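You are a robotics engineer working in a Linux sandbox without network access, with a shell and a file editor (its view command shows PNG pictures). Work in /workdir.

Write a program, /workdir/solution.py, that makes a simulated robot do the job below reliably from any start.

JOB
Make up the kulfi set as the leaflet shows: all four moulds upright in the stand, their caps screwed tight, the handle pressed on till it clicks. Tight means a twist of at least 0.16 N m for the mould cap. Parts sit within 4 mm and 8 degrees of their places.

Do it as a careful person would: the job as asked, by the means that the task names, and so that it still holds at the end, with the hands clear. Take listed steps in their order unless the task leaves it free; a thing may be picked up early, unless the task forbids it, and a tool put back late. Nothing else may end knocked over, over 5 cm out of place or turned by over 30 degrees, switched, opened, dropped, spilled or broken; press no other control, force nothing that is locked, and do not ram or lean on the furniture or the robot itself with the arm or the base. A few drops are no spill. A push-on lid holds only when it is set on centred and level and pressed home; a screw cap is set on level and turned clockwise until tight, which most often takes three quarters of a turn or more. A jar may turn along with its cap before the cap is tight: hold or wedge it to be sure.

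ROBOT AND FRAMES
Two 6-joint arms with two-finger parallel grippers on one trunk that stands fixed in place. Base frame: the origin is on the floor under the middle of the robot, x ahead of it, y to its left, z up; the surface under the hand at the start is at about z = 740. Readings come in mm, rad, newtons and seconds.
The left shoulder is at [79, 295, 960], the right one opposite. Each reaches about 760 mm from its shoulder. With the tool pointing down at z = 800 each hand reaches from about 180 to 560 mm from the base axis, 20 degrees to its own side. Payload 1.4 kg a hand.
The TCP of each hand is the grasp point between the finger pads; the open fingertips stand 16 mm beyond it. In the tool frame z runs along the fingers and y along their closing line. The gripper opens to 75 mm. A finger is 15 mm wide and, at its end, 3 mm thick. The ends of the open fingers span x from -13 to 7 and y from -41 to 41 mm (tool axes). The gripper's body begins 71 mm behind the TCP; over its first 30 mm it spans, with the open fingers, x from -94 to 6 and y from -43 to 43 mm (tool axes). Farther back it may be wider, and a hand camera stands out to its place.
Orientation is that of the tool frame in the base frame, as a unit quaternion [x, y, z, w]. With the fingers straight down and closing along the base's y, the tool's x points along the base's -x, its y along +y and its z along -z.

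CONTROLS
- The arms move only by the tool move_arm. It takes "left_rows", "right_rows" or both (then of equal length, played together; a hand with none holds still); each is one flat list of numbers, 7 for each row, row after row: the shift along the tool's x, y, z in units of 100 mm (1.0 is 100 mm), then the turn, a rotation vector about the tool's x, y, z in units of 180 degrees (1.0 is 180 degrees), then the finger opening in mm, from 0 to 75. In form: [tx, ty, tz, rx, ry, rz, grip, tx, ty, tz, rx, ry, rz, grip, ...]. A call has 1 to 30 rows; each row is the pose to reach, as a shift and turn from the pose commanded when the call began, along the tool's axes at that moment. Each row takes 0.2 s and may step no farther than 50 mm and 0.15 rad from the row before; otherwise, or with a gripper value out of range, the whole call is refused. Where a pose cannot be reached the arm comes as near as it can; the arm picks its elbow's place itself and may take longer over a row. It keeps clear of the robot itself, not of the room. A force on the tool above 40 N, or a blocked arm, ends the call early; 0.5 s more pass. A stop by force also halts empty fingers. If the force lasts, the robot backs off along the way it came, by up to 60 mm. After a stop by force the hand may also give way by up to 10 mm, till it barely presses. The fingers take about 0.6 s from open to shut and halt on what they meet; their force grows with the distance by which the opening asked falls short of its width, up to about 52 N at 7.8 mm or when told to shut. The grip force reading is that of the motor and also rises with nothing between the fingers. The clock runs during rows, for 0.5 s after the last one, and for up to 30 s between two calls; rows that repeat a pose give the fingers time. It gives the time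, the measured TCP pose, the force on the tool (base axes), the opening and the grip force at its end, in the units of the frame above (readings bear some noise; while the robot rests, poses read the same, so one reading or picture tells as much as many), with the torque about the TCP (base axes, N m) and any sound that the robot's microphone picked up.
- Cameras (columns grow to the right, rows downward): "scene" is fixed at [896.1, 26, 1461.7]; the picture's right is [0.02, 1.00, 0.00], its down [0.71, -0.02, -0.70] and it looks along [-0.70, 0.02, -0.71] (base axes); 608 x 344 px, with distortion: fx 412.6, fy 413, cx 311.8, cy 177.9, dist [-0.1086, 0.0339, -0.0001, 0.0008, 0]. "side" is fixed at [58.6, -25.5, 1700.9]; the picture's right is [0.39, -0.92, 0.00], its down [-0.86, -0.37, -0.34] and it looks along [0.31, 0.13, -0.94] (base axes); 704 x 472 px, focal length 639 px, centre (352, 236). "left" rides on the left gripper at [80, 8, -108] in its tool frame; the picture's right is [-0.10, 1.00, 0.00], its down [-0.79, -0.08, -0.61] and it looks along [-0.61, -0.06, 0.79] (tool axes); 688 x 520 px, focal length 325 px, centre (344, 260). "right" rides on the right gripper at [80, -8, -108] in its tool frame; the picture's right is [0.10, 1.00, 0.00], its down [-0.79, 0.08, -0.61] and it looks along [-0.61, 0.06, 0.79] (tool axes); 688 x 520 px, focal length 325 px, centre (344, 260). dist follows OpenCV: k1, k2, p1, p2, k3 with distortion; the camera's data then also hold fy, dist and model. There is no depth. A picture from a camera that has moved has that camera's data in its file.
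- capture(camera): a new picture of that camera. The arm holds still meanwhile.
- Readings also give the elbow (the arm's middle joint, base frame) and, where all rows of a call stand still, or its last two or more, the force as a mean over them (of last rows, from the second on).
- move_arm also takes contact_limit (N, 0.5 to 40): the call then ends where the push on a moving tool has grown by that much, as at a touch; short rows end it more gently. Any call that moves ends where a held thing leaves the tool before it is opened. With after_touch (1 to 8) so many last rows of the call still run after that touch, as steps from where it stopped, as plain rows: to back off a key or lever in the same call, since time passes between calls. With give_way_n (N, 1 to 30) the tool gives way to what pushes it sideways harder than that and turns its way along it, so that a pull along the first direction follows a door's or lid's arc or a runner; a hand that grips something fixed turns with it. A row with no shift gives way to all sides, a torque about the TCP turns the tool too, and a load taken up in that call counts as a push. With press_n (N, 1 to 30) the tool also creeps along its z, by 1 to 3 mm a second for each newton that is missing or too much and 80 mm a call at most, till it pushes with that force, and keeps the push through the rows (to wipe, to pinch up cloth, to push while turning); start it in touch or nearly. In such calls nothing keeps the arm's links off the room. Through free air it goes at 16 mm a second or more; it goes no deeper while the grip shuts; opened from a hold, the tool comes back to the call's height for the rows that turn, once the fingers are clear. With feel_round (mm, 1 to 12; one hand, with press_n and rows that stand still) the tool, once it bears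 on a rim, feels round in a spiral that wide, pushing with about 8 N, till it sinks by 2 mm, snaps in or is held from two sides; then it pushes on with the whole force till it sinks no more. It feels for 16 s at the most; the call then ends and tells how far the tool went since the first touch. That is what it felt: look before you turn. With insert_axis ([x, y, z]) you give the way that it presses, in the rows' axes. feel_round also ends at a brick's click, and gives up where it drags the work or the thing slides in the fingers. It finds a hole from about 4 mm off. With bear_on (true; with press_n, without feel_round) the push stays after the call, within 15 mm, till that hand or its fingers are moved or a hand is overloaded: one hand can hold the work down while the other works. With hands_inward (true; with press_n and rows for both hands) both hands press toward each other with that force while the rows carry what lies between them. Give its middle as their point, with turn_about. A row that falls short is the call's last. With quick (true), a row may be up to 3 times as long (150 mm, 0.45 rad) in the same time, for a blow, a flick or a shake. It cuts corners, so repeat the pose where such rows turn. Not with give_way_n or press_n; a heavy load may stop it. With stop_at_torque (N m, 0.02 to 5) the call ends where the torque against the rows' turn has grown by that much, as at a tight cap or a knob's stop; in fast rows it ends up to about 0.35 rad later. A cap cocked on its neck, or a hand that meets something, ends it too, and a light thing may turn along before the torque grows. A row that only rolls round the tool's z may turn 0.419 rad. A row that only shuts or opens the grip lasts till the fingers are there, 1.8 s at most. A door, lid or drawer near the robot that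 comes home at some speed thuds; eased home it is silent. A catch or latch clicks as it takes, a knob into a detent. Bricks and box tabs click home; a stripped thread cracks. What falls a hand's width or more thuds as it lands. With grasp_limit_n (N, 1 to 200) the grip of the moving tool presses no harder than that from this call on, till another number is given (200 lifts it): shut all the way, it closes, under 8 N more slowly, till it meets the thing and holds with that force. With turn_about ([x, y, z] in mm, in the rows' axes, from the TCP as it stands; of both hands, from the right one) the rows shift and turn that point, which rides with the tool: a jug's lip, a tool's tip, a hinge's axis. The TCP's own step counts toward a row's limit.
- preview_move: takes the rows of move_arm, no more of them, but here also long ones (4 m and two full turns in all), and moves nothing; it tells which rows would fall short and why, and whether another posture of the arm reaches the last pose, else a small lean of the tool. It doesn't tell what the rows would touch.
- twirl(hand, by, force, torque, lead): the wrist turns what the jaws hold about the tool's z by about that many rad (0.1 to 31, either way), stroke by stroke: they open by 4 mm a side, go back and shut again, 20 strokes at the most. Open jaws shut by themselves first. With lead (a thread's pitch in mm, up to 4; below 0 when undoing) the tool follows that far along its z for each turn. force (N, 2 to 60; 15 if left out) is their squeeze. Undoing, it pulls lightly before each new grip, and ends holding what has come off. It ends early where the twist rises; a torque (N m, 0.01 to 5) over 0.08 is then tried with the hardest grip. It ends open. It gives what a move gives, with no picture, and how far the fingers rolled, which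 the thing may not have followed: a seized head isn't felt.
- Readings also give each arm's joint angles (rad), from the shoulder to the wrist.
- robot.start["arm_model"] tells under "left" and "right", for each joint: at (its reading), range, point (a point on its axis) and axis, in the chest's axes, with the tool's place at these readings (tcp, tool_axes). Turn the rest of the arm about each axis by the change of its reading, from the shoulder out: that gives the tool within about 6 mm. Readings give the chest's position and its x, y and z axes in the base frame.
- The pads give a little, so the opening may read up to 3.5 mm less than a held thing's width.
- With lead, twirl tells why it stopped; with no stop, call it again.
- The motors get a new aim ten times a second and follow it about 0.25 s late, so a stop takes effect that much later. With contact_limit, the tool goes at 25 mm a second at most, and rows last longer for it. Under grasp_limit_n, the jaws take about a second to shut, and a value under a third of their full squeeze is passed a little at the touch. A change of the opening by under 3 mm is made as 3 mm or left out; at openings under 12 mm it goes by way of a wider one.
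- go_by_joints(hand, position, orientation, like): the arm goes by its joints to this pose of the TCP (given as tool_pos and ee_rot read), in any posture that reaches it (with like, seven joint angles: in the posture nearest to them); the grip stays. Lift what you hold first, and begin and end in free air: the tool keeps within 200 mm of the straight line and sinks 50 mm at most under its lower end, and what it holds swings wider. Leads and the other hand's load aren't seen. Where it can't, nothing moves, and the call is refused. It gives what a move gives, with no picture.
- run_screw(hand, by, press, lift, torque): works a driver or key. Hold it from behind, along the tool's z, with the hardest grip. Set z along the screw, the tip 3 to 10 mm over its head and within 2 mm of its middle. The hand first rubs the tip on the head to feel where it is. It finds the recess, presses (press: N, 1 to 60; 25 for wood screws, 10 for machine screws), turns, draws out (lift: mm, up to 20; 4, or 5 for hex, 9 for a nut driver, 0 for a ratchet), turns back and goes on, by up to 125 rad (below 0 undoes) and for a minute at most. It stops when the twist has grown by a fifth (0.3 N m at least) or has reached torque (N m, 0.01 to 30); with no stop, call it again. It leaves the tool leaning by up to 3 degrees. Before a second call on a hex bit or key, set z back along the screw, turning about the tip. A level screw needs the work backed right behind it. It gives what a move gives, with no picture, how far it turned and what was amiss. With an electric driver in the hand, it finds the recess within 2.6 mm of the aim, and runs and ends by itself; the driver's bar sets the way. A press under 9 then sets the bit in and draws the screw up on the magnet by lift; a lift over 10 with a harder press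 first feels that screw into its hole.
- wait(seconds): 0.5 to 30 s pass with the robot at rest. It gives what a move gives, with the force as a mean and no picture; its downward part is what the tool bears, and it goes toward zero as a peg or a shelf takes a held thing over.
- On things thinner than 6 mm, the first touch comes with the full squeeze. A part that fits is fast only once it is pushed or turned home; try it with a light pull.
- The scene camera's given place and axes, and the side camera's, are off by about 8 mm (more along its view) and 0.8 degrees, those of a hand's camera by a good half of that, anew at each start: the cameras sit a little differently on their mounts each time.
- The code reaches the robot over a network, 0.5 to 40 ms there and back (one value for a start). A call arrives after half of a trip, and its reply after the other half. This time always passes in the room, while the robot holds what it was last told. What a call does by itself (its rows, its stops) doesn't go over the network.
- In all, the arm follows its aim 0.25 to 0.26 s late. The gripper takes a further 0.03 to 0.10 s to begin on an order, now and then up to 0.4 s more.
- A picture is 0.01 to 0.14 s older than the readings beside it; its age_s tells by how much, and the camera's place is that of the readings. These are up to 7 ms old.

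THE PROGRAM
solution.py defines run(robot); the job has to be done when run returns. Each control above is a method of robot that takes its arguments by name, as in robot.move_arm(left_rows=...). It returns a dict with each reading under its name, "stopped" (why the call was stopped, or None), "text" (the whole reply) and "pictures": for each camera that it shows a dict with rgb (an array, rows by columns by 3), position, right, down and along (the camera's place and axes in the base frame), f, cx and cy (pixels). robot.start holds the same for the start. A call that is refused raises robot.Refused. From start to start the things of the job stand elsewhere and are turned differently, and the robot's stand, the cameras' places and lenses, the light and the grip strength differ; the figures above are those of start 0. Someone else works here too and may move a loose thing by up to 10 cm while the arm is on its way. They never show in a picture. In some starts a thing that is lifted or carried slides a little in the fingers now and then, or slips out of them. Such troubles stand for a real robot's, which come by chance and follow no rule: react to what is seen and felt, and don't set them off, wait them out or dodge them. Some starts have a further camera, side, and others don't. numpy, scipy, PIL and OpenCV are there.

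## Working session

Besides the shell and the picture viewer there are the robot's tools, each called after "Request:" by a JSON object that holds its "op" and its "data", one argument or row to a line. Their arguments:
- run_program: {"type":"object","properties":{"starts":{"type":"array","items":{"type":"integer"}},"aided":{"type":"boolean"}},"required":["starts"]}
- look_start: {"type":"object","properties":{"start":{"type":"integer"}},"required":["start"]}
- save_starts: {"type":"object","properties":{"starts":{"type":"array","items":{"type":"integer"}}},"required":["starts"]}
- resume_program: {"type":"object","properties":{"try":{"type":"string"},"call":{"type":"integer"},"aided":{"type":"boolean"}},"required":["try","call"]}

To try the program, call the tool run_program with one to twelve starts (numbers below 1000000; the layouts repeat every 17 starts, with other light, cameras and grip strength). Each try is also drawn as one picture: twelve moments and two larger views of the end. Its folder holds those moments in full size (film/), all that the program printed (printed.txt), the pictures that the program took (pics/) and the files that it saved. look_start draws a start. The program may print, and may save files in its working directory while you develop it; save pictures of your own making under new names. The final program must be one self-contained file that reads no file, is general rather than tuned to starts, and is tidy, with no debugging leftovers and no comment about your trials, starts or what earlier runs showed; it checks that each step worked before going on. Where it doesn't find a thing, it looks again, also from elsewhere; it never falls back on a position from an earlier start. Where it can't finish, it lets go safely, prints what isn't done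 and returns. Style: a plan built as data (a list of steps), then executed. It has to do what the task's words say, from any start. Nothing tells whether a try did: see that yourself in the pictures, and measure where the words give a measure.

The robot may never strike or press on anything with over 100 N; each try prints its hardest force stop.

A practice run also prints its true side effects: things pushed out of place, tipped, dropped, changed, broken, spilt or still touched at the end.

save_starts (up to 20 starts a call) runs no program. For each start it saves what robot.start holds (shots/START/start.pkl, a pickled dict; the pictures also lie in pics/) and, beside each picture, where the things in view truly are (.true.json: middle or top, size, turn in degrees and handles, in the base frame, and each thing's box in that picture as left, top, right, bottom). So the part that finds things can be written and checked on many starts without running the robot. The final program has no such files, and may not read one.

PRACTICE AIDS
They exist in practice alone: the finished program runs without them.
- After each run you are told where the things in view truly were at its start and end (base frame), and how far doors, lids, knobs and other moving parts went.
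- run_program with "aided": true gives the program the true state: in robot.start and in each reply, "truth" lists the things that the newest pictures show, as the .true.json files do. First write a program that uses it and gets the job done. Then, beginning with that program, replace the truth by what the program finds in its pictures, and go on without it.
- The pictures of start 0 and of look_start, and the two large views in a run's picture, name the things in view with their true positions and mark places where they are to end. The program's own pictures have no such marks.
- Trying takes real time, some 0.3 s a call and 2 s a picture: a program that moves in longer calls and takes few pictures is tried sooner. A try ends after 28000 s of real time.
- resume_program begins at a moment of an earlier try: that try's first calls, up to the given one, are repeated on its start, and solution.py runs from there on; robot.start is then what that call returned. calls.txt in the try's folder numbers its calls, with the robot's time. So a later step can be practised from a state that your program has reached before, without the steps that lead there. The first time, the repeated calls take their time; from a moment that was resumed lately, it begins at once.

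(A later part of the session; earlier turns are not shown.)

```bash
cd /workdir && cat src/30_vision.py
```

```text
# ---------------------------------------------------------------- pictures

MAP_CELL = 2.5
MAP = np.dstack(np.meshgrid(np.arange(110, 760, MAP_CELL), np.arange(-640, 720, MAP_CELL), indexing="ij"))


class Picture:
    """One picture, free of distortion and colour cast, with a map for each colour of the kit."""

    def __init__(self, data, on_hand):
        self.focal = np.array([data["f"], data.get("fy", data["f"])])
        self.middle = np.array([data["cx"], data["cy"]]) - 0.5
        self.rgb = np.ascontiguousarray(data["rgb"])
        if data.get("dist") is not None:
            K = np.vstack([np.c_[np.diag(self.focal), self.middle], UP])
            self.rgb = cv2.undistort(self.rgb, K, np.array(data["dist"], float))
        axes = Rotation.from_matrix(np.c_[data["right"], data["down"], data["along"]]).as_matrix()
        self.camera = pose(axes, data["position"])
        self.own_parts = []
        image = cv2.GaussianBlur(self.rgb.astype(np.float32) / 255, (0, 0), 0.7)
        self.size = np.array(image.shape[1::-1])
        if on_hand:
            cast = np.median(image[450:505, 260:430].reshape(-1, 3), 0)
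        else:
            top = image.max(2)
            cast = image[(top - image.min(2) < 0.3 * top) & (top > 0.12) & (top < 0.9)].mean(0)
        image *= cast.mean() / cast
        self.tones = np.sqrt(image)
        hue, sat, val = cv2.split(cv2.cvtColor(cv2.GaussianBlur(image, (0, 0), 0.6), cv2.COLOR_RGB2HSV))
        hue = np.where(hue > 270, hue - 360, hue)
        green = ramp(hue, 75, 100) * ramp(hue, 195, 175) * ramp(sat, 0.08, 0.17) * ramp(val, 0.6, 0.45)
        orange = ramp(hue, 10, 17) * ramp(hue, 55, 45) * ramp(sat, 0.38, 0.56) * ramp(val, 0.08, 0.15)
        red = ramp(hue, 17, 10) * ramp(hue, -35, -22) * ramp(sat, 0.25, 0.4) * ramp(val, 0.06, 0.12)
        plain = np.clip(1 - green - orange - red, 0, 1)
        grey, dark = plain * ramp(val, 0.1, 0.35), plain * ramp(val, 0.36, 0.26)
        self.colours = [m.astype(np.float32) for m in (0 * hue, green, orange, red, grey, grey, dark)]

    def project(self, points):
        return points[..., :2] / np.maximum(points[..., 2:], 1.0) * self.focal + self.middle

    def inside(self, pixels, margin=3):
        return ((pixels > margin) & (pixels < self.size - 1 - margin)).all(-1)

    @staticmethod
    def read(image, pixels):
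        pixels = pixels.astype(np.float32)
        return cv2.remap(image, pixels[..., 0], pixels[..., 1], cv2.INTER_LINEAR, borderMode=cv2.BORDER_REPLICATE)

    def cast(self, scene, pixels):
        """Depth, index and colour of what a scene (in the camera's frame) shows at these pixels."""
        rays = unit(np.c_[(pixels - self.middle) / self.focal, np.ones(len(pixels))])
        depths = np.array([shape.depth(inv(T)[:3, 3], rays @ T[:3, :3]) for shape, T, _ in scene]
                          + [np.full(len(rays), 1e4)])
        first = depths.argmin(0)
        return depths.min(0), first, np.array([shape.colour for shape, _, _ in scene] + [NOTHING])[first]

    def render(self, scene, cell):
        """The colours that a scene ought to show, in cells of so many pixels."""
        columns, rows = (np.arange(n // cell) * cell + (cell - 1) / 2 for n in self.size)
        pixels = np.dstack(np.meshgrid(columns, rows))
        return self.cast(scene, pixels.reshape(-1, 2))[2].reshape(pixels.shape[:2])

    def displacement(self, scene, colour, cell=4, reach=25):
        """By how many pixels what has this colour lies off the place where the scene puts it."""
        drawn = (self.render(scene, cell) == colour).astype(np.float32)
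        seen = cv2.resize(self.colours[colour], drawn.shape[::-1], interpolation=cv2.INTER_AREA)
        pattern = 1.5 * drawn - 0.5 * cv2.dilate(drawn, np.ones((7, 7), np.uint8))
        scores = cv2.matchTemplate(np.pad(seen, reach), pattern, cv2.TM_CCORR)
        return (np.array(cv2.minMaxLoc(scores)[3]) - reach) * cell

    def from_above(self, image, z):
        """An image of this picture's size, laid onto the map of the table at height z."""
        seen = apply(inv(self.camera), np.dstack([MAP, np.full(MAP.shape[:2], z)]))
        pixels = self.project(seen)
        return self.read(image, pixels) * (self.inside(pixels) & (seen[..., 2] > 30))

    def edges(self, scene, index):
        """The edge points of one body of the scene that ought to show, with the colours beside them."""
        shape, T, _ = scene[index]
        points, steps = shape.outline(inv(T)[:3, 3])
        seen = apply(T, points)
        pixels = self.project(seen)
        steps = self.project(apply(T, points + steps)) - pixels
        length = norm(steps, axis=1)
        keep = np.flatnonzero((seen[:, 2] > 15) & self.inside(pixels) & (length > 0.3))
        normals, far = unit(np.c_[-steps[keep, 1], steps[keep, 0]]), norm(seen[keep], axis=1)
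        (da, ia, ca), (db, ib, cb) = (self.cast(scene, pixels[keep] + s * normals) for s in (-0.4, 0.4))
        shows = ((np.where(da < db, ia, ib) == index) & (abs(np.minimum(da, db) - far) < 7)
                 & (np.maximum(da, db) > far - 1.5) & ((ca != cb) | (abs(da - db) > 8)))
        keep = keep[shows]
        return dict(points=points[keep], pixels=pixels[keep], normals=normals[shows], before=ca[shows],
                    after=cb[shows], share=np.minimum(length[keep] / 4, 1))

    def match(self, edges, span):
        """For each edge point: the offset along its normal of the best real edge, and how sure it is."""
        offsets = np.arange(-span - 3, span + 4.0)
        rows = np.arange(len(edges["pixels"]))
        at = edges["pixels"][:, None] + edges["normals"][:, None] * offsets[:, None]
        tones = self.read(self.tones, at)
        slope = norm(tones[:, 3:-1] - tones[:, 1:-3], axis=2)
        colours = np.array([self.read(m, at) for m in self.colours])
        behind, ahead = (colours[..., :-6] + colours[..., 1:-5]) / 2, (colours[..., 6:] + colours[..., 5:-1]) / 2
        a, b = edges["before"], edges["after"]
        change = (behind - ahead)[a, rows] + (ahead - behind)[b, rows]
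        fits = np.where((a == b)[:, None], 0.5 * (behind * ahead)[a, rows], change / ((a > 0) * 1.0 + (b > 0))[:, None])
        any_colour = 0.35 * ((a == MIRROR) | (b == MIRROR))[:, None]
        fits = any_colour + (1 - any_colour) * np.clip(fits, 0, 1)
        low, mid, high = slope[:, :-2], slope[:, 1:-1], slope[:, 2:]
        score = (mid >= low) * (mid > high) * fits * mid / (mid + 0.04)
        best = (score * np.exp(-0.7 * (offsets[3:-3] / span) ** 2)).argmax(1)
        low, mid, high, score = (m[rows, best] for m in (low, mid, high, score))
        fine = np.clip((low - high) / np.minimum(2 * (low - 2 * mid + high), -1e-6), -0.5, 0.5)
        return offsets[3:-3][best] + fine, np.where(score > 0.12, score, 0)


class Fit:
    """Fits parameters x so that the bodies' edges lie on the edges in the pictures.

    layout(x) gives for each picture a list of (shape, pose in the camera's frame, weight); bodies of
    weight 0 only hide others. x is drawn toward 0 with the given spread. found is the number of
    outline points that were met, share their part of those that ought to show.
    """

    def __init__(self, pictures, layout, spread, spans, start=None):
        spread = np.asarray(spread, float)
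        self.x = np.zeros(len(spread)) if start is None else np.array(start, float)
        self.covariance, self.found, self.share = np.diag(spread**2), 0.0, 0.0
        for span in spans:
            self.lines = []
            for view, (picture, scene) in enumerate(zip(pictures, layout(self.x))):
                for index, (_, _, weight) in enumerate(scene):
                    edges = picture.edges(scene, index) if weight else None
                    if edges and len(edges["share"]):
                        offset, score = picture.match(edges, span)
                        self.lines.append(dict(edges, view=view, index=index, score=score * weight,
                                               aim=(edges["pixels"] * edges["normals"]).sum(1) + offset))
            if not self.lines:
                return
            misses = lambda x: self.misses(pictures, layout(x))
            weights, miss = self.joined("score") * self.joined("share"), misses(self.x)
            J = np.array([(misses(self.x + d) - miss) * 1e3 for d in np.diag(spread * 1e-3)]).T
            step = np.zeros(len(spread))
            for scale in np.geomspace(max(span * 0.6, 1), max(span * 0.15, 0.7), 6):
                w = weights / (1 + ((miss + J @ step) / scale) ** 2) ** 2 / (2 * scale) ** 2
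                H = J.T @ (J * w[:, None]) + np.eye(len(spread))
                step = -np.linalg.solve(H, J.T @ (w * miss) + self.x / spread)
            self.x = self.x + step * spread
        self.covariance = np.linalg.inv(H) * np.outer(spread, spread)
        self.met = (abs(misses(self.x)) < 2) & (weights > 0)
        outline = self.joined("share") * (self.joined("before") != self.joined("after"))
        self.found = outline[self.met].sum()
        self.share = self.found / max(outline.sum(), 1)

    def joined(self, key):
        return np.concatenate([line[key] for line in self.lines])

    def misses(self, pictures, scenes):
        pixels = np.vstack([pictures[line["view"]].project(apply(scenes[line["view"]][line["index"]][1], line["points"]))
                            for line in self.lines])
        return (pixels * self.joined("normals")).sum(1) - self.joined("aim")


def in_view(picture, bodies, camera=None):
    """Bodies given in the base frame, as a scene for this picture, with the hand that took it."""
    to_camera = inv(picture.camera if camera is None else camera)
    return [(shape, to_camera @ T, weight) for shape, T, weight in bodies] + picture.own_parts


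def fit_body(pictures, shape, T, spread, backdrop, spans=(16, 8, 4, 3)):
    """Fits one body near pose T. The bodies of the backdrop may hide it or lie behind it."""
    fixed = [in_view(picture, backdrop) for picture in pictures]
    to_cameras = [inv(picture.camera) for picture in pictures]

    def layout(x):
        moved = nudge(T, x, shape.centre)
        return [[(shape, to_camera @ moved, 1)] + rest for to_camera, rest in zip(to_cameras, fixed)]

    fit = Fit(pictures, layout, spread, spans)
    fit.pose = nudge(T, fit.x, shape.centre)
    return fit


def presence(pictures, shape, T, backdrop):
    """How much of a body's colour shows where it would make a difference, from 0 to 1."""
    inner = shape.points * (0.6, 0.6, 1)
    inner[:, 2] = np.clip(inner[:, 2], 3, inner[:, 2].max() - 3)
    votes = []
    for picture in pictures:
        scene = in_view(picture, [(shape, T, 0)] + backdrop)
        seen = apply(scene[0][1], inner)
        pixels = picture.project(seen)
        pixels = pixels[picture.inside(pixels) & (seen[:, 2] > 15)]
        if len(pixels):
            telling = (picture.cast(scene, pixels)[1] == 0) & (picture.cast(scene[1:], pixels)[2] != shape.colour)
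            colours = [shape.colour, DARK] if shape.colour == MIRROR else [shape.colour]
            votes += list(np.max([picture.read(picture.colours[c], pixels[None])[0] for c in colours], 0)[telling])
    return np.mean(votes) if len(votes) > 10 else None


@functools.lru_cache(None)
def footprint(shape, tilt, turn):
    """A filter for the map that answers 1 to this body's outline from above and 0 to a wider patch."""
    half = int((shape.radius + 14) / MAP_CELL)
    steps = np.arange(-half, half + 1) * MAP_CELL
    R = rz(turn) @ ry(tilt)
    rays = unit(np.array([(x, y, -5000) for x in steps for y in steps])) @ R
    inside = np.isfinite(shape.depth(shape.centre + 5000 * R[2], rays)).reshape(len(steps), -1).astype(np.uint8)
    around = cv2.dilate(inside, np.ones((9, 9), np.uint8)) - cv2.dilate(inside, np.ones((3, 3), np.uint8))
    return (inside / inside.sum() - around / around.sum()).astype(np.float32)


def search(evidence, shape, tilt, turns, most):
    """The likeliest places of a body on a map of evidence: (score, x and y, turn), the best first."""
    scores = np.array([cv2.filter2D(evidence.astype(np.float32), -1, footprint(shape, tilt, turn),
                                    borderType=cv2.BORDER_CONSTANT) for turn in turns])
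    best, places = scores.max(0), []
    for _ in range(most):
        cell = np.unravel_index(best.argmax(), best.shape)
        places.append((best[cell], MAP[cell], turns[scores[:, cell[0], cell[1]].argmax()]))
        best = np.where(norm(MAP - MAP[cell], axis=2) < 36, -1, best)
    return places
```

```bash
cd /workdir && cat src/40_arm.py src/50_world.py
```

```text
# ---------------------------------------------------------------- an arm and its camera

OPEN = 75.0
ROW_MM, ROW_RAD, MOST_ROWS = 40.0, 0.13, 28
# A small, dying tremor that leaves each joint in the middle of its friction.
TREMOR = np.outer([(1 - i / 10) * (-1) ** i for i in range(10)], [7, 14, -14, 14, 10, 10]) * 1e-3
MOST_TRIM = 0.03


class Failed(Exception):
    """A step did not work out."""


def camera_mount(side):
    axes = [[-0.0975 * side, -0.7869, -0.6093], [0.9952, -0.0773 * side, -0.0594 * side], [0, -0.6122, 0.7906]]
    return pose(Rotation.from_matrix(axes).as_matrix(), (79.5, 7.8 * side, -108.2))


class Arm:
    """Moves one arm in true, calibrated poses and takes pictures with its camera.

    The joints are soft springs with friction: trim is how far their aims lie beyond the posture
    that is wanted. held is a part, posed in the tool's frame.
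    """

    def __init__(self, robot, name):
        self.robot, self.name, self.side = robot, name, SIDES[name]
        self.reply = robot.start
        self.forget()
        self.command, self.trim, self.grip, self.held = self.read_pose(), np.zeros(6), OPEN, None

    def forget(self):
        """Drops the calibration."""
        self.error, self.error_covariance = ERROR_MEAN, np.diag(ERROR_SPREAD**2)
        self.mount, self.sightings = camera_mount(self.side), []

    # readings
    def reading(self, key):
        return np.array(self.reply[f"{self.name}_{key}"], float)

    def read_pose(self):
        T = forward(self.side, self.reading("joint angles")[[0, 1, 3, 4, 5, 6]])[0]
        return pose(T[:3, :3], self.reading("tool_pos"))

    def joints(self):
        return inverse(self.side, self.read_pose())[0]

    def opening(self):
        return float(self.reading("grip_width"))

    def tool(self, q=None):
        return true_tool(self.side, self.joints() if q is None else q, self.error)

    def holding(self):
        """Where the held part is, in the base frame."""
        return self.tool() @ self.held.pose

    def balls(self, q, opening):
        """Centres and radii of balls that cover the hand, the wrist and the forearm at these joints."""
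        _, (_, elbow, forearm, wrist), pitch = forward(self.side, q)
        hand = hand_balls(self.side, round(opening))
        links = np.array([wrist, wrist - 45 * pitch[:, 0], *np.linspace(forearm, elbow, 4)])
        return np.vstack([apply(self.tool(q), hand[:, :3]), links]), np.r_[hand[:, 3], [45] * len(links)]

    def gap_to(self, other, q):
        """The gap between this arm at these joints and the other arm as it stands."""
        (here, radii), (there, others) = self.balls(q, OPEN), other.balls(other.joints(), OPEN)
        return (norm(here[:, None] - there, axis=2) - radii[:, None] - others).min()

    def solve(self, T, rounds=3):
        """The joint readings at which the tool truly is at T, and the room left to the limits."""
        aim = T
        for _ in range(rounds):
            q = inverse(self.side, aim)[0]
            aim = forward(self.side, q)[0] @ inv(self.tool(q)) @ T
        return inverse(self.side, aim)

    # motion
    def send(self, aims, **options):
        """Plays poses (as the joints read them) as rows."""
        for first in range(0, len(aims), MOST_ROWS):
            part = aims[first:first + MOST_ROWS]
            steps = [untwist(inv(self.command) @ T) for T in part]
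            rows = [float(v) for s in steps for v in (*s[:3] / 100, *s[3:] / np.pi, self.grip)]
            self.reply = self.robot.move_arm(**{f"{self.name}_rows": rows}, **options)
            trouble = self.reply["stopped"] or ("out of reach" if "out of reach" in self.reply["text"] else None)
            if trouble:
                self.command, self.trim = self.read_pose(), np.zeros(6)
                raise Failed(f"the {self.name} arm stopped: {trouble}")
            self.command = part[-1]

    def play(self, postures, mm=ROW_MM, rad=ROW_RAD, rest=0):
        """Moves the aim straight from posture to posture in short enough rows, then rests for some rows."""
        rows, last = [], self.command
        for aim in (forward(self.side, q)[0] for q in postures):
            step = untwist(inv(last) @ aim)
            n = max(1, int(np.ceil(max(norm(step[:3]) / mm, norm(step[3:]) / rad))))
            rows += [last @ twist(step * (i + 1) / n) for i in range(n)]
            last = aim
        self.send(rows + [last] * rest)

    def aim_for(self, T, force=(0, 0, 0)):
        """The joints' aims that bring the tool to a true pose and make it push there with a force."""
        q, room = self.solve(T)
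        if room < 0:
            raise Failed(f"the {self.name} arm cannot reach {T[:3, 3].round()}")
        return q + self.trim + deflection(self.side, q, force)

    def line(self, *goals, force=(0, 0, 0), **pace):
        """Moves the tool in straight lines through true poses."""
        self.play([self.aim_for(T, force) for T in goals], **pace)

    def follow(self, path):
        """Moves through postures, straight in joint space."""
        self.trim = np.zeros(6)
        self.play(between([self.joints()] + path, 0.11), mm=46, rad=0.145, rest=1)

    def settle(self, T, within=0.8, tries=3):
        """Moves gently to T and works the joints' friction out. Tells how far off the tool still rests."""
        for _ in range(tries):
            aim = self.aim_for(T)
            self.play([aim, *(aim + TREMOR), aim], mm=12, rest=1)
            off = norm((self.tool() - T)[:3, 3])
            if off < within:
                break
            self.trim = np.clip(self.trim + 0.7 * (self.solve(T)[0] - self.joints()), -MOST_TRIM, MOST_TRIM)
        return off

    def set_grip(self, opening, squeeze=200):
        self.grip = float(opening)
        self.send([self.command] * 3, grasp_limit_n=squeeze)

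    # camera
    def look(self):
        picture = Picture(self.robot.capture(camera=self.name)["pictures"][self.name], on_hand=True)
        picture.camera = self.tool() @ self.mount
        picture.own_parts = gripper_parts(inv(self.mount), self.opening())
        return picture

    def fit_mount(self, pictures):
        """Finds how the camera sits on the hand from the outline of the fingers."""
        nominal = camera_mount(self.side)
        layout = lambda x: [gripper_parts(inv(nominal @ twist(x)), self.opening(), 1)] * len(pictures)
        fits = [Fit(pictures, layout, [3.5] * 3 + [0.003] * 3, (20, 12, 6, 3, 3), (0, dy, 0, 0, 0, 0))
                for dy in (0, -4, 4)]
        self.mount = nominal @ twist(max(fits, key=lambda fit: fit.found).x)

    def camera_doubt(self, q):
        """Covariance of the camera's pose at these joints, in its own frame."""
        base = inv(self.tool(q) @ self.mount)
        J = np.array([untwist(base @ true_tool(self.side, q, self.error + d) @ self.mount) * 100
                      for d in np.diag(ERROR_SPREAD / 100)]).T / ERROR_SPREAD
        return J @ self.error_covariance @ J.T + np.diag([0.7] * 3 + [0.002] * 3) ** 2

    def add_sighting(self, camera, covariance):
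        """Notes the measured pose of the camera with the arm as it stands."""
        floor = np.diag([0.4] * 3 + [0.0015] * 3) ** 2
        self.sightings.append((self.joints(), inv(camera), np.linalg.inv(np.linalg.cholesky(covariance + floor))))

    def fit_errors(self):
        def misses(z):
            error = ERROR_MEAN + z * ERROR_SPREAD
            return np.concatenate([z] + [white @ untwist(seen @ true_tool(self.side, q, error) @ self.mount)
                                         for q, seen, white in self.sightings])

        result = least_squares(misses, (self.error - ERROR_MEAN) / ERROR_SPREAD, loss="soft_l1", f_scale=2.0, max_nfev=8)
        self.error = ERROR_MEAN + result.x * ERROR_SPREAD
        self.error_covariance = np.linalg.inv(result.jac.T @ result.jac) * np.outer(ERROR_SPREAD, ERROR_SPREAD)


# ---------------------------------------------------------------- the table, and ways to handle what is on it

def grasps(height, behind, *leans):
    """Tool poses in a part's frame: aimed at a height on its axis, leaning from that axis by so many degrees."""
    return [pose(ry(-lean * DEG) @ DOWN, (0, 0, height)) @ shift(0, 0, -behind) for lean in leans]


# How a part is taken: the opening before, the widths and the squeeze when it is held, and the grasps
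# for fitting it to the stand and for only carrying it, the handiest first.
Grip = collections.namedtuple("Grip", "opening widths squeeze fitting carrying")
GRIPS = {MOULD: Grip(62, (36, 44), 35, grasps(82, 6, 63, 70, 75, 56, -50),
                     grasps(82, 6, 83, -83, 70, 100, -100, -65, 56, 115, -115, -50)),
         CAP: Grip(64, (43, 50), 200, grasps(8, 10.5, 0), grasps(8, 10.5, 0, 15, -15, -25, 28, -34, 38, 50, 62)),
         HANDLE: Grip(46, (9, 29), 200, grasps(85, 6, -55, 62, -65, 72),
                      grasps(45, 6, 87, -87, 70, -70, 105, -105, 55, -55, 120, -120) + grasps(85, 6, 87, -87, 120, -120)),
         STAND: Grip(30, (3, 21), 200, [], grasps(47, 14, 10, 20, 30, 0))}
SPINS = np.arange(0, 360, 15) * DEG
# The height of a part's lower end over the stand's foot, when it is home and when it just begins to enter.
HOME = {MOULD: CUP_FLOOR, CAP: 88.5, HANDLE: RING_TOP}
ENTRY = {MOULD: RING_TOP, CAP: 100.5, HANDLE: PEG_TOP}
APPROACH, HOVER = 45.0, 15.0
SCREW_REACH, SET_REACH, NEAREST_STAND = 455.0, 505.0, 345.0

Hold = collections.namedtuple("Hold", "cost arm pick")


class Part:
    """A thing of the kit. home tells that it has been screwed tight or has clicked on."""

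    def __init__(self, shape, T):
        self.shape, self.pose, self.home = shape, T, False

    def middle(self):
        return apply(self.pose, self.shape.centre)


def lying(shape, xy, turn, floor=BOARD_Z):
    """The pose of a part at rest on a level surface."""
    tilt, height = RESTING[shape]
    return pose(rz(turn) @ ry(tilt), (*xy, floor + height)) @ shift(-shape.centre)


def travel_in(shape):
    """From how far above its home a part is brought straight down."""
    return ENTRY[shape] - HOME[shape] + HOVER


def backed(T, distance=APPROACH):
    return T @ shift(0, 0, -distance)


def aligned(tool, held, goal):
    """The tool pose next to this one that lays the axis of the held part on that of the goal."""
    now = tool @ held
    return pose(swing(now[:3, 2], goal[:3, 2]), goal[:3, 3]) @ shift(-now[:3, 3]) @ tool


def strain(arm, T):
    """A small cost for a wrist that is bent or rolled far from its middle."""
    q = inverse(arm.side, T)[0]
    return 0.2 * (q[4] - np.pi / 2) ** 2 + 0.05 * q[5] ** 2


def trunk_gap(points):
    return np.min([corner_gap(np.maximum(low - points, points - high)) for low, high in TRUNK], 0)


def spare_reach(arms, T):
    """With the stand at pose T, by how much each ring is in reach: of one arm to screw, of both to set caps."""
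    rings = apply(T, [(*at, 0) for at in RINGS])[:, :2]
    spans = np.array([norm(rings - (arm_base(arm.side) + arm.error[:3])[:2], axis=1) for arm in arms])
    return min(SCREW_REACH - spans.min(0).max(), SET_REACH - spans.max())


class World:
    """The board, the stand, the loose parts, and the parts fitted to the stand by (shape, ring)."""

    def __init__(self, board, stand):
        self.board, self.stand = Part(BOARD, board), Part(STAND, stand)
        self.loose, self.fitted = [], {}

    def parts(self, without=()):
        return [part for part in (self.stand, *self.loose, *self.fitted.values()) if part not in without]

    def backdrop(self, *without):
        bodies = [part for part in (self.board, *self.parts()) if part not in without]
        return [(TABLE, np.eye(4), 0), (BAR, np.eye(4), 0)] + [(part.shape, part.pose, 0) for part in bodies]

    def seat(self, shape, ring, heights=HOME):
        return self.stand.pose @ shift(*(MIDDLE if ring is None else RINGS[ring]), heights[shape])

    def move(self, part, T):
        step = T @ inv(part.pose)
        for each in [part, *(self.fitted.values() if part is self.stand else ())]:
            each.pose = step @ each.pose

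    def beyond_board(self, points):
        return (abs(apply(inv(self.board.pose), points)[..., :2]) - BOARD_HALF).max(-1)

    def floor(self, points):
        return np.where(self.beyond_board(points) < 3, BOARD_Z, TABLE_Z)

    # clearance
    def gaps(self, points, without=()):
        """How far each point is from the robot's trunk, the leaflet, the chocks and the parts.

        The leaflet leans back somewhere beyond the board, so that room is shunned rather than barred.
        """
        on_board = apply(inv(self.board.pose), points)
        leaflet = (BOARD_HALF[0] + 17 + 0.55 * on_board[:, 2] - on_board[:, 0]) * 0.87
        gaps = [trunk_gap(points) - 4, np.maximum(leaflet, 7.5 + 0.15 * leaflet),
                norm(on_board[:, None] - CHOCKS, axis=2).min(1) - 3]
        for part in self.parts(without):
            if norm(points - part.middle(), axis=1).min() < part.shape.radius + 80:
                gaps.append(part.shape.gap(apply(inv(part.pose), points)))
        return np.min(gaps, 0)

    def clearance(self, arm, q, opening, held=None, without=()):
        """The least gap round the hand, the wrist and a held part. The floor may come a little nearer."""
        T, as_read, (points, radii) = arm.tool(q), forward(arm.side, q)[0], arm.balls(q, opening)
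        if held:
            skin = apply(T @ held.pose, held.shape.points[::7])
            points, radii = np.vstack([points, skin]), np.r_[radii, np.zeros(len(skin))]
        gaps = [self.gaps(points, without), points[:, 2] - self.floor(points) + 5,
                trunk_gap(apply(as_read @ inv(T), points)) - 8]
        return (np.min(gaps, 0) - radii).min()

    def risk(self, arm, poses, opening, without=()):
        """Grows as reach or clearance gets tight on a way through these poses; infinite where it is barred."""
        if min(inverse(arm.side, T)[1] for T in poses) < -0.15:
            return np.inf
        worst = 0.0
        for T in poses:
            q, room = arm.solve(T, 1)
            gap = self.clearance(arm, q, opening, without=without) if room > 0.09 else -1
            if gap < 1:
                return np.inf
            worst = max(worst, ramp(room, 0.4, 0.09) ** 2 + 2 * ramp(gap, 9, 1) ** 2)
        return worst

    def route(self, arm, goal):
        """Postures that take the arm to a goal posture over everything, lifting from the shoulder."""
        start, best = arm.joints(), (-np.inf, None)
        lifted = lambda q, by: q - by * np.eye(6)[1]
        clear = lambda q: self.clearance(arm, q, arm.opening(), arm.held)
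        ends = clear(start), clear(goal)
        for first, last in sorted(itertools.product((0, 0.14, 0.3, 0.5), repeat=2), key=sum):
            path = [lifted(start, first), lifted(goal, last), goal]
            spare = min(clear(q) - min(25, ends[0] + 60 * norm(q - start), ends[1] + 60 * norm(q - goal))
                        for q in between([start] + path, 0.05))
            if spare > -2:
                return path
            best = max(best, (spare, path), key=lambda option: option[0])
        if best[0] < -18:
            raise Failed(f"no free way for the {arm.name} arm")
        return best[1]

    # grasps
    def best_spin(self, arm, shape, T, grasp, entry=0.0, without=()):
        """Cost and tool pose of the best way round for a grasp on a part at T, which it enters from entry above."""
        best = (np.inf, None)
        for spin in SPINS[::6] if shape is STAND else SPINS:
            tool = T @ pose(rz(spin), np.zeros(3)) @ grasp
            level = abs(tool[2, 1]) if abs(T[2, 2]) < 0.6 else 0.0
            if tool[2, 2] < -0.2 and level < 0.55:
                poses = [tool, backed(tool), backed(tool, 15)] + [raised(tool, h) for h in (entry / 2, entry) if entry]
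                cost = self.risk(arm, poses, GRIPS[shape].opening, without) + 3 * level**2 + strain(arm, tool)
                best = min(best, (cost, tool), key=lambda option: option[0])
        return best

    def transfer(self, arms, part, goal, choice, entry=0.0, at=None):
        """The best Hold, from a choice of grasps, that takes a part (as it lies, or from at) to a goal, or None."""
        holds = []
        for arm, (rank, grasp) in itertools.product(arms, enumerate(choice)):
            least = min([hold.cost for hold in holds], default=np.inf) - 0.08 * rank
            if least > 0:
                cost, pick = self.best_spin(arm, part.shape, part.pose if at is None else at, grasp, without=[part])
                if cost < least:
                    cost += self.best_spin(arm, part.shape, goal, grasp, entry, [part])[0]
                    holds.append(Hold(cost + 0.08 * rank, arm, pick))
        return min((hold for hold in holds if hold.cost < np.inf), key=lambda hold: hold.cost, default=None)

    def fitting(self, arms, part, ring, at=None):
        shape = part.shape
        return self.transfer(arms, part, self.seat(shape, ring), GRIPS[shape].fitting, travel_in(shape), at)

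    # free places
    def board_grid(self, margin, pitch):
        xs, ys = (np.arange(-half, half + 1, pitch) for half in BOARD_HALF - margin)
        return apply(self.board.pose, [(x, y, 0) for x in xs for y in ys])[:, :2]

    def spots(self, part, shunned=None):
        """Poses in which a part could be set aside, the handiest first, away from a shunned pose of the stand."""
        shape, spots = part.shape, []
        if shape is MOULD:
            heading = np.arctan2(*self.board.pose[1::-1, 0])
            spots = [lying(shape, apply(self.board.pose, (*at, 0))[:2], heading) for at in CRADLES]
            spots = [T for T in spots if all(norm(other.middle() - apply(T, shape.centre)) > 60
                                             for other in self.parts([part]))]
        flat = []
        for xy in self.board_grid(shape.radius + 5, 30):
            side = min(SIDES.values(), key=lambda side: norm(xy - arm_base(side)[:2]))
            out = xy - arm_base(side)[:2]
            for turn in (0,) if shape is CAP else (0, 180, 90, -90):
                T = lying(shape, xy, np.arctan2(out[1], out[0]) + turn * DEG)
                gap = self.gaps(apply(T, shape.points[::5]), [part]).min()
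                if gap > 15 and (shunned is None or norm(xy - shunned[:2, 3]) > STAND_RADIUS + shape.radius + 25):
                    flat.append((abs(norm(out) - 330) + 0.1 * norm(xy - part.middle()[:2]) + 4 * max(45 - gap, 0), T))
        return spots + [T for _, T in sorted(flat, key=lambda spot: spot[0])]

    def in_the_way(self, T):
        """The loose parts that would touch the stand at pose T."""
        return [part for part in self.loose
                if norm(apply(inv(T) @ part.pose, part.shape.points)[:, :2], axis=1).min() < STAND_RADIUS + 10]

    def work_places(self, arms):
        """Poses for the stand that bring its rings well within reach, the least trouble first."""
        places = []
        for xy in self.board_grid(STAND_RADIUS - 16, 8):
            T = pose(self.stand.pose[:3, :3], (*xy, BOARD_Z))
            if xy[0] > NEAREST_STAND and norm(apply(self.board.pose, CHOCKS)[:, :2] - xy, axis=1).min() > STAND_RADIUS + 15:
                overhang = max(self.beyond_board(T[:3, 3]) + STAND_RADIUS, 0)
                places.append((max(20 - spare_reach(arms, T), 0) + 0.15 * norm(xy - self.stand.pose[:2, 3])
                               + 0.5 * overhang + 8 * len(self.in_the_way(T)), T))
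        return [T for _, T in sorted(places, key=lambda place: place[0])]
```

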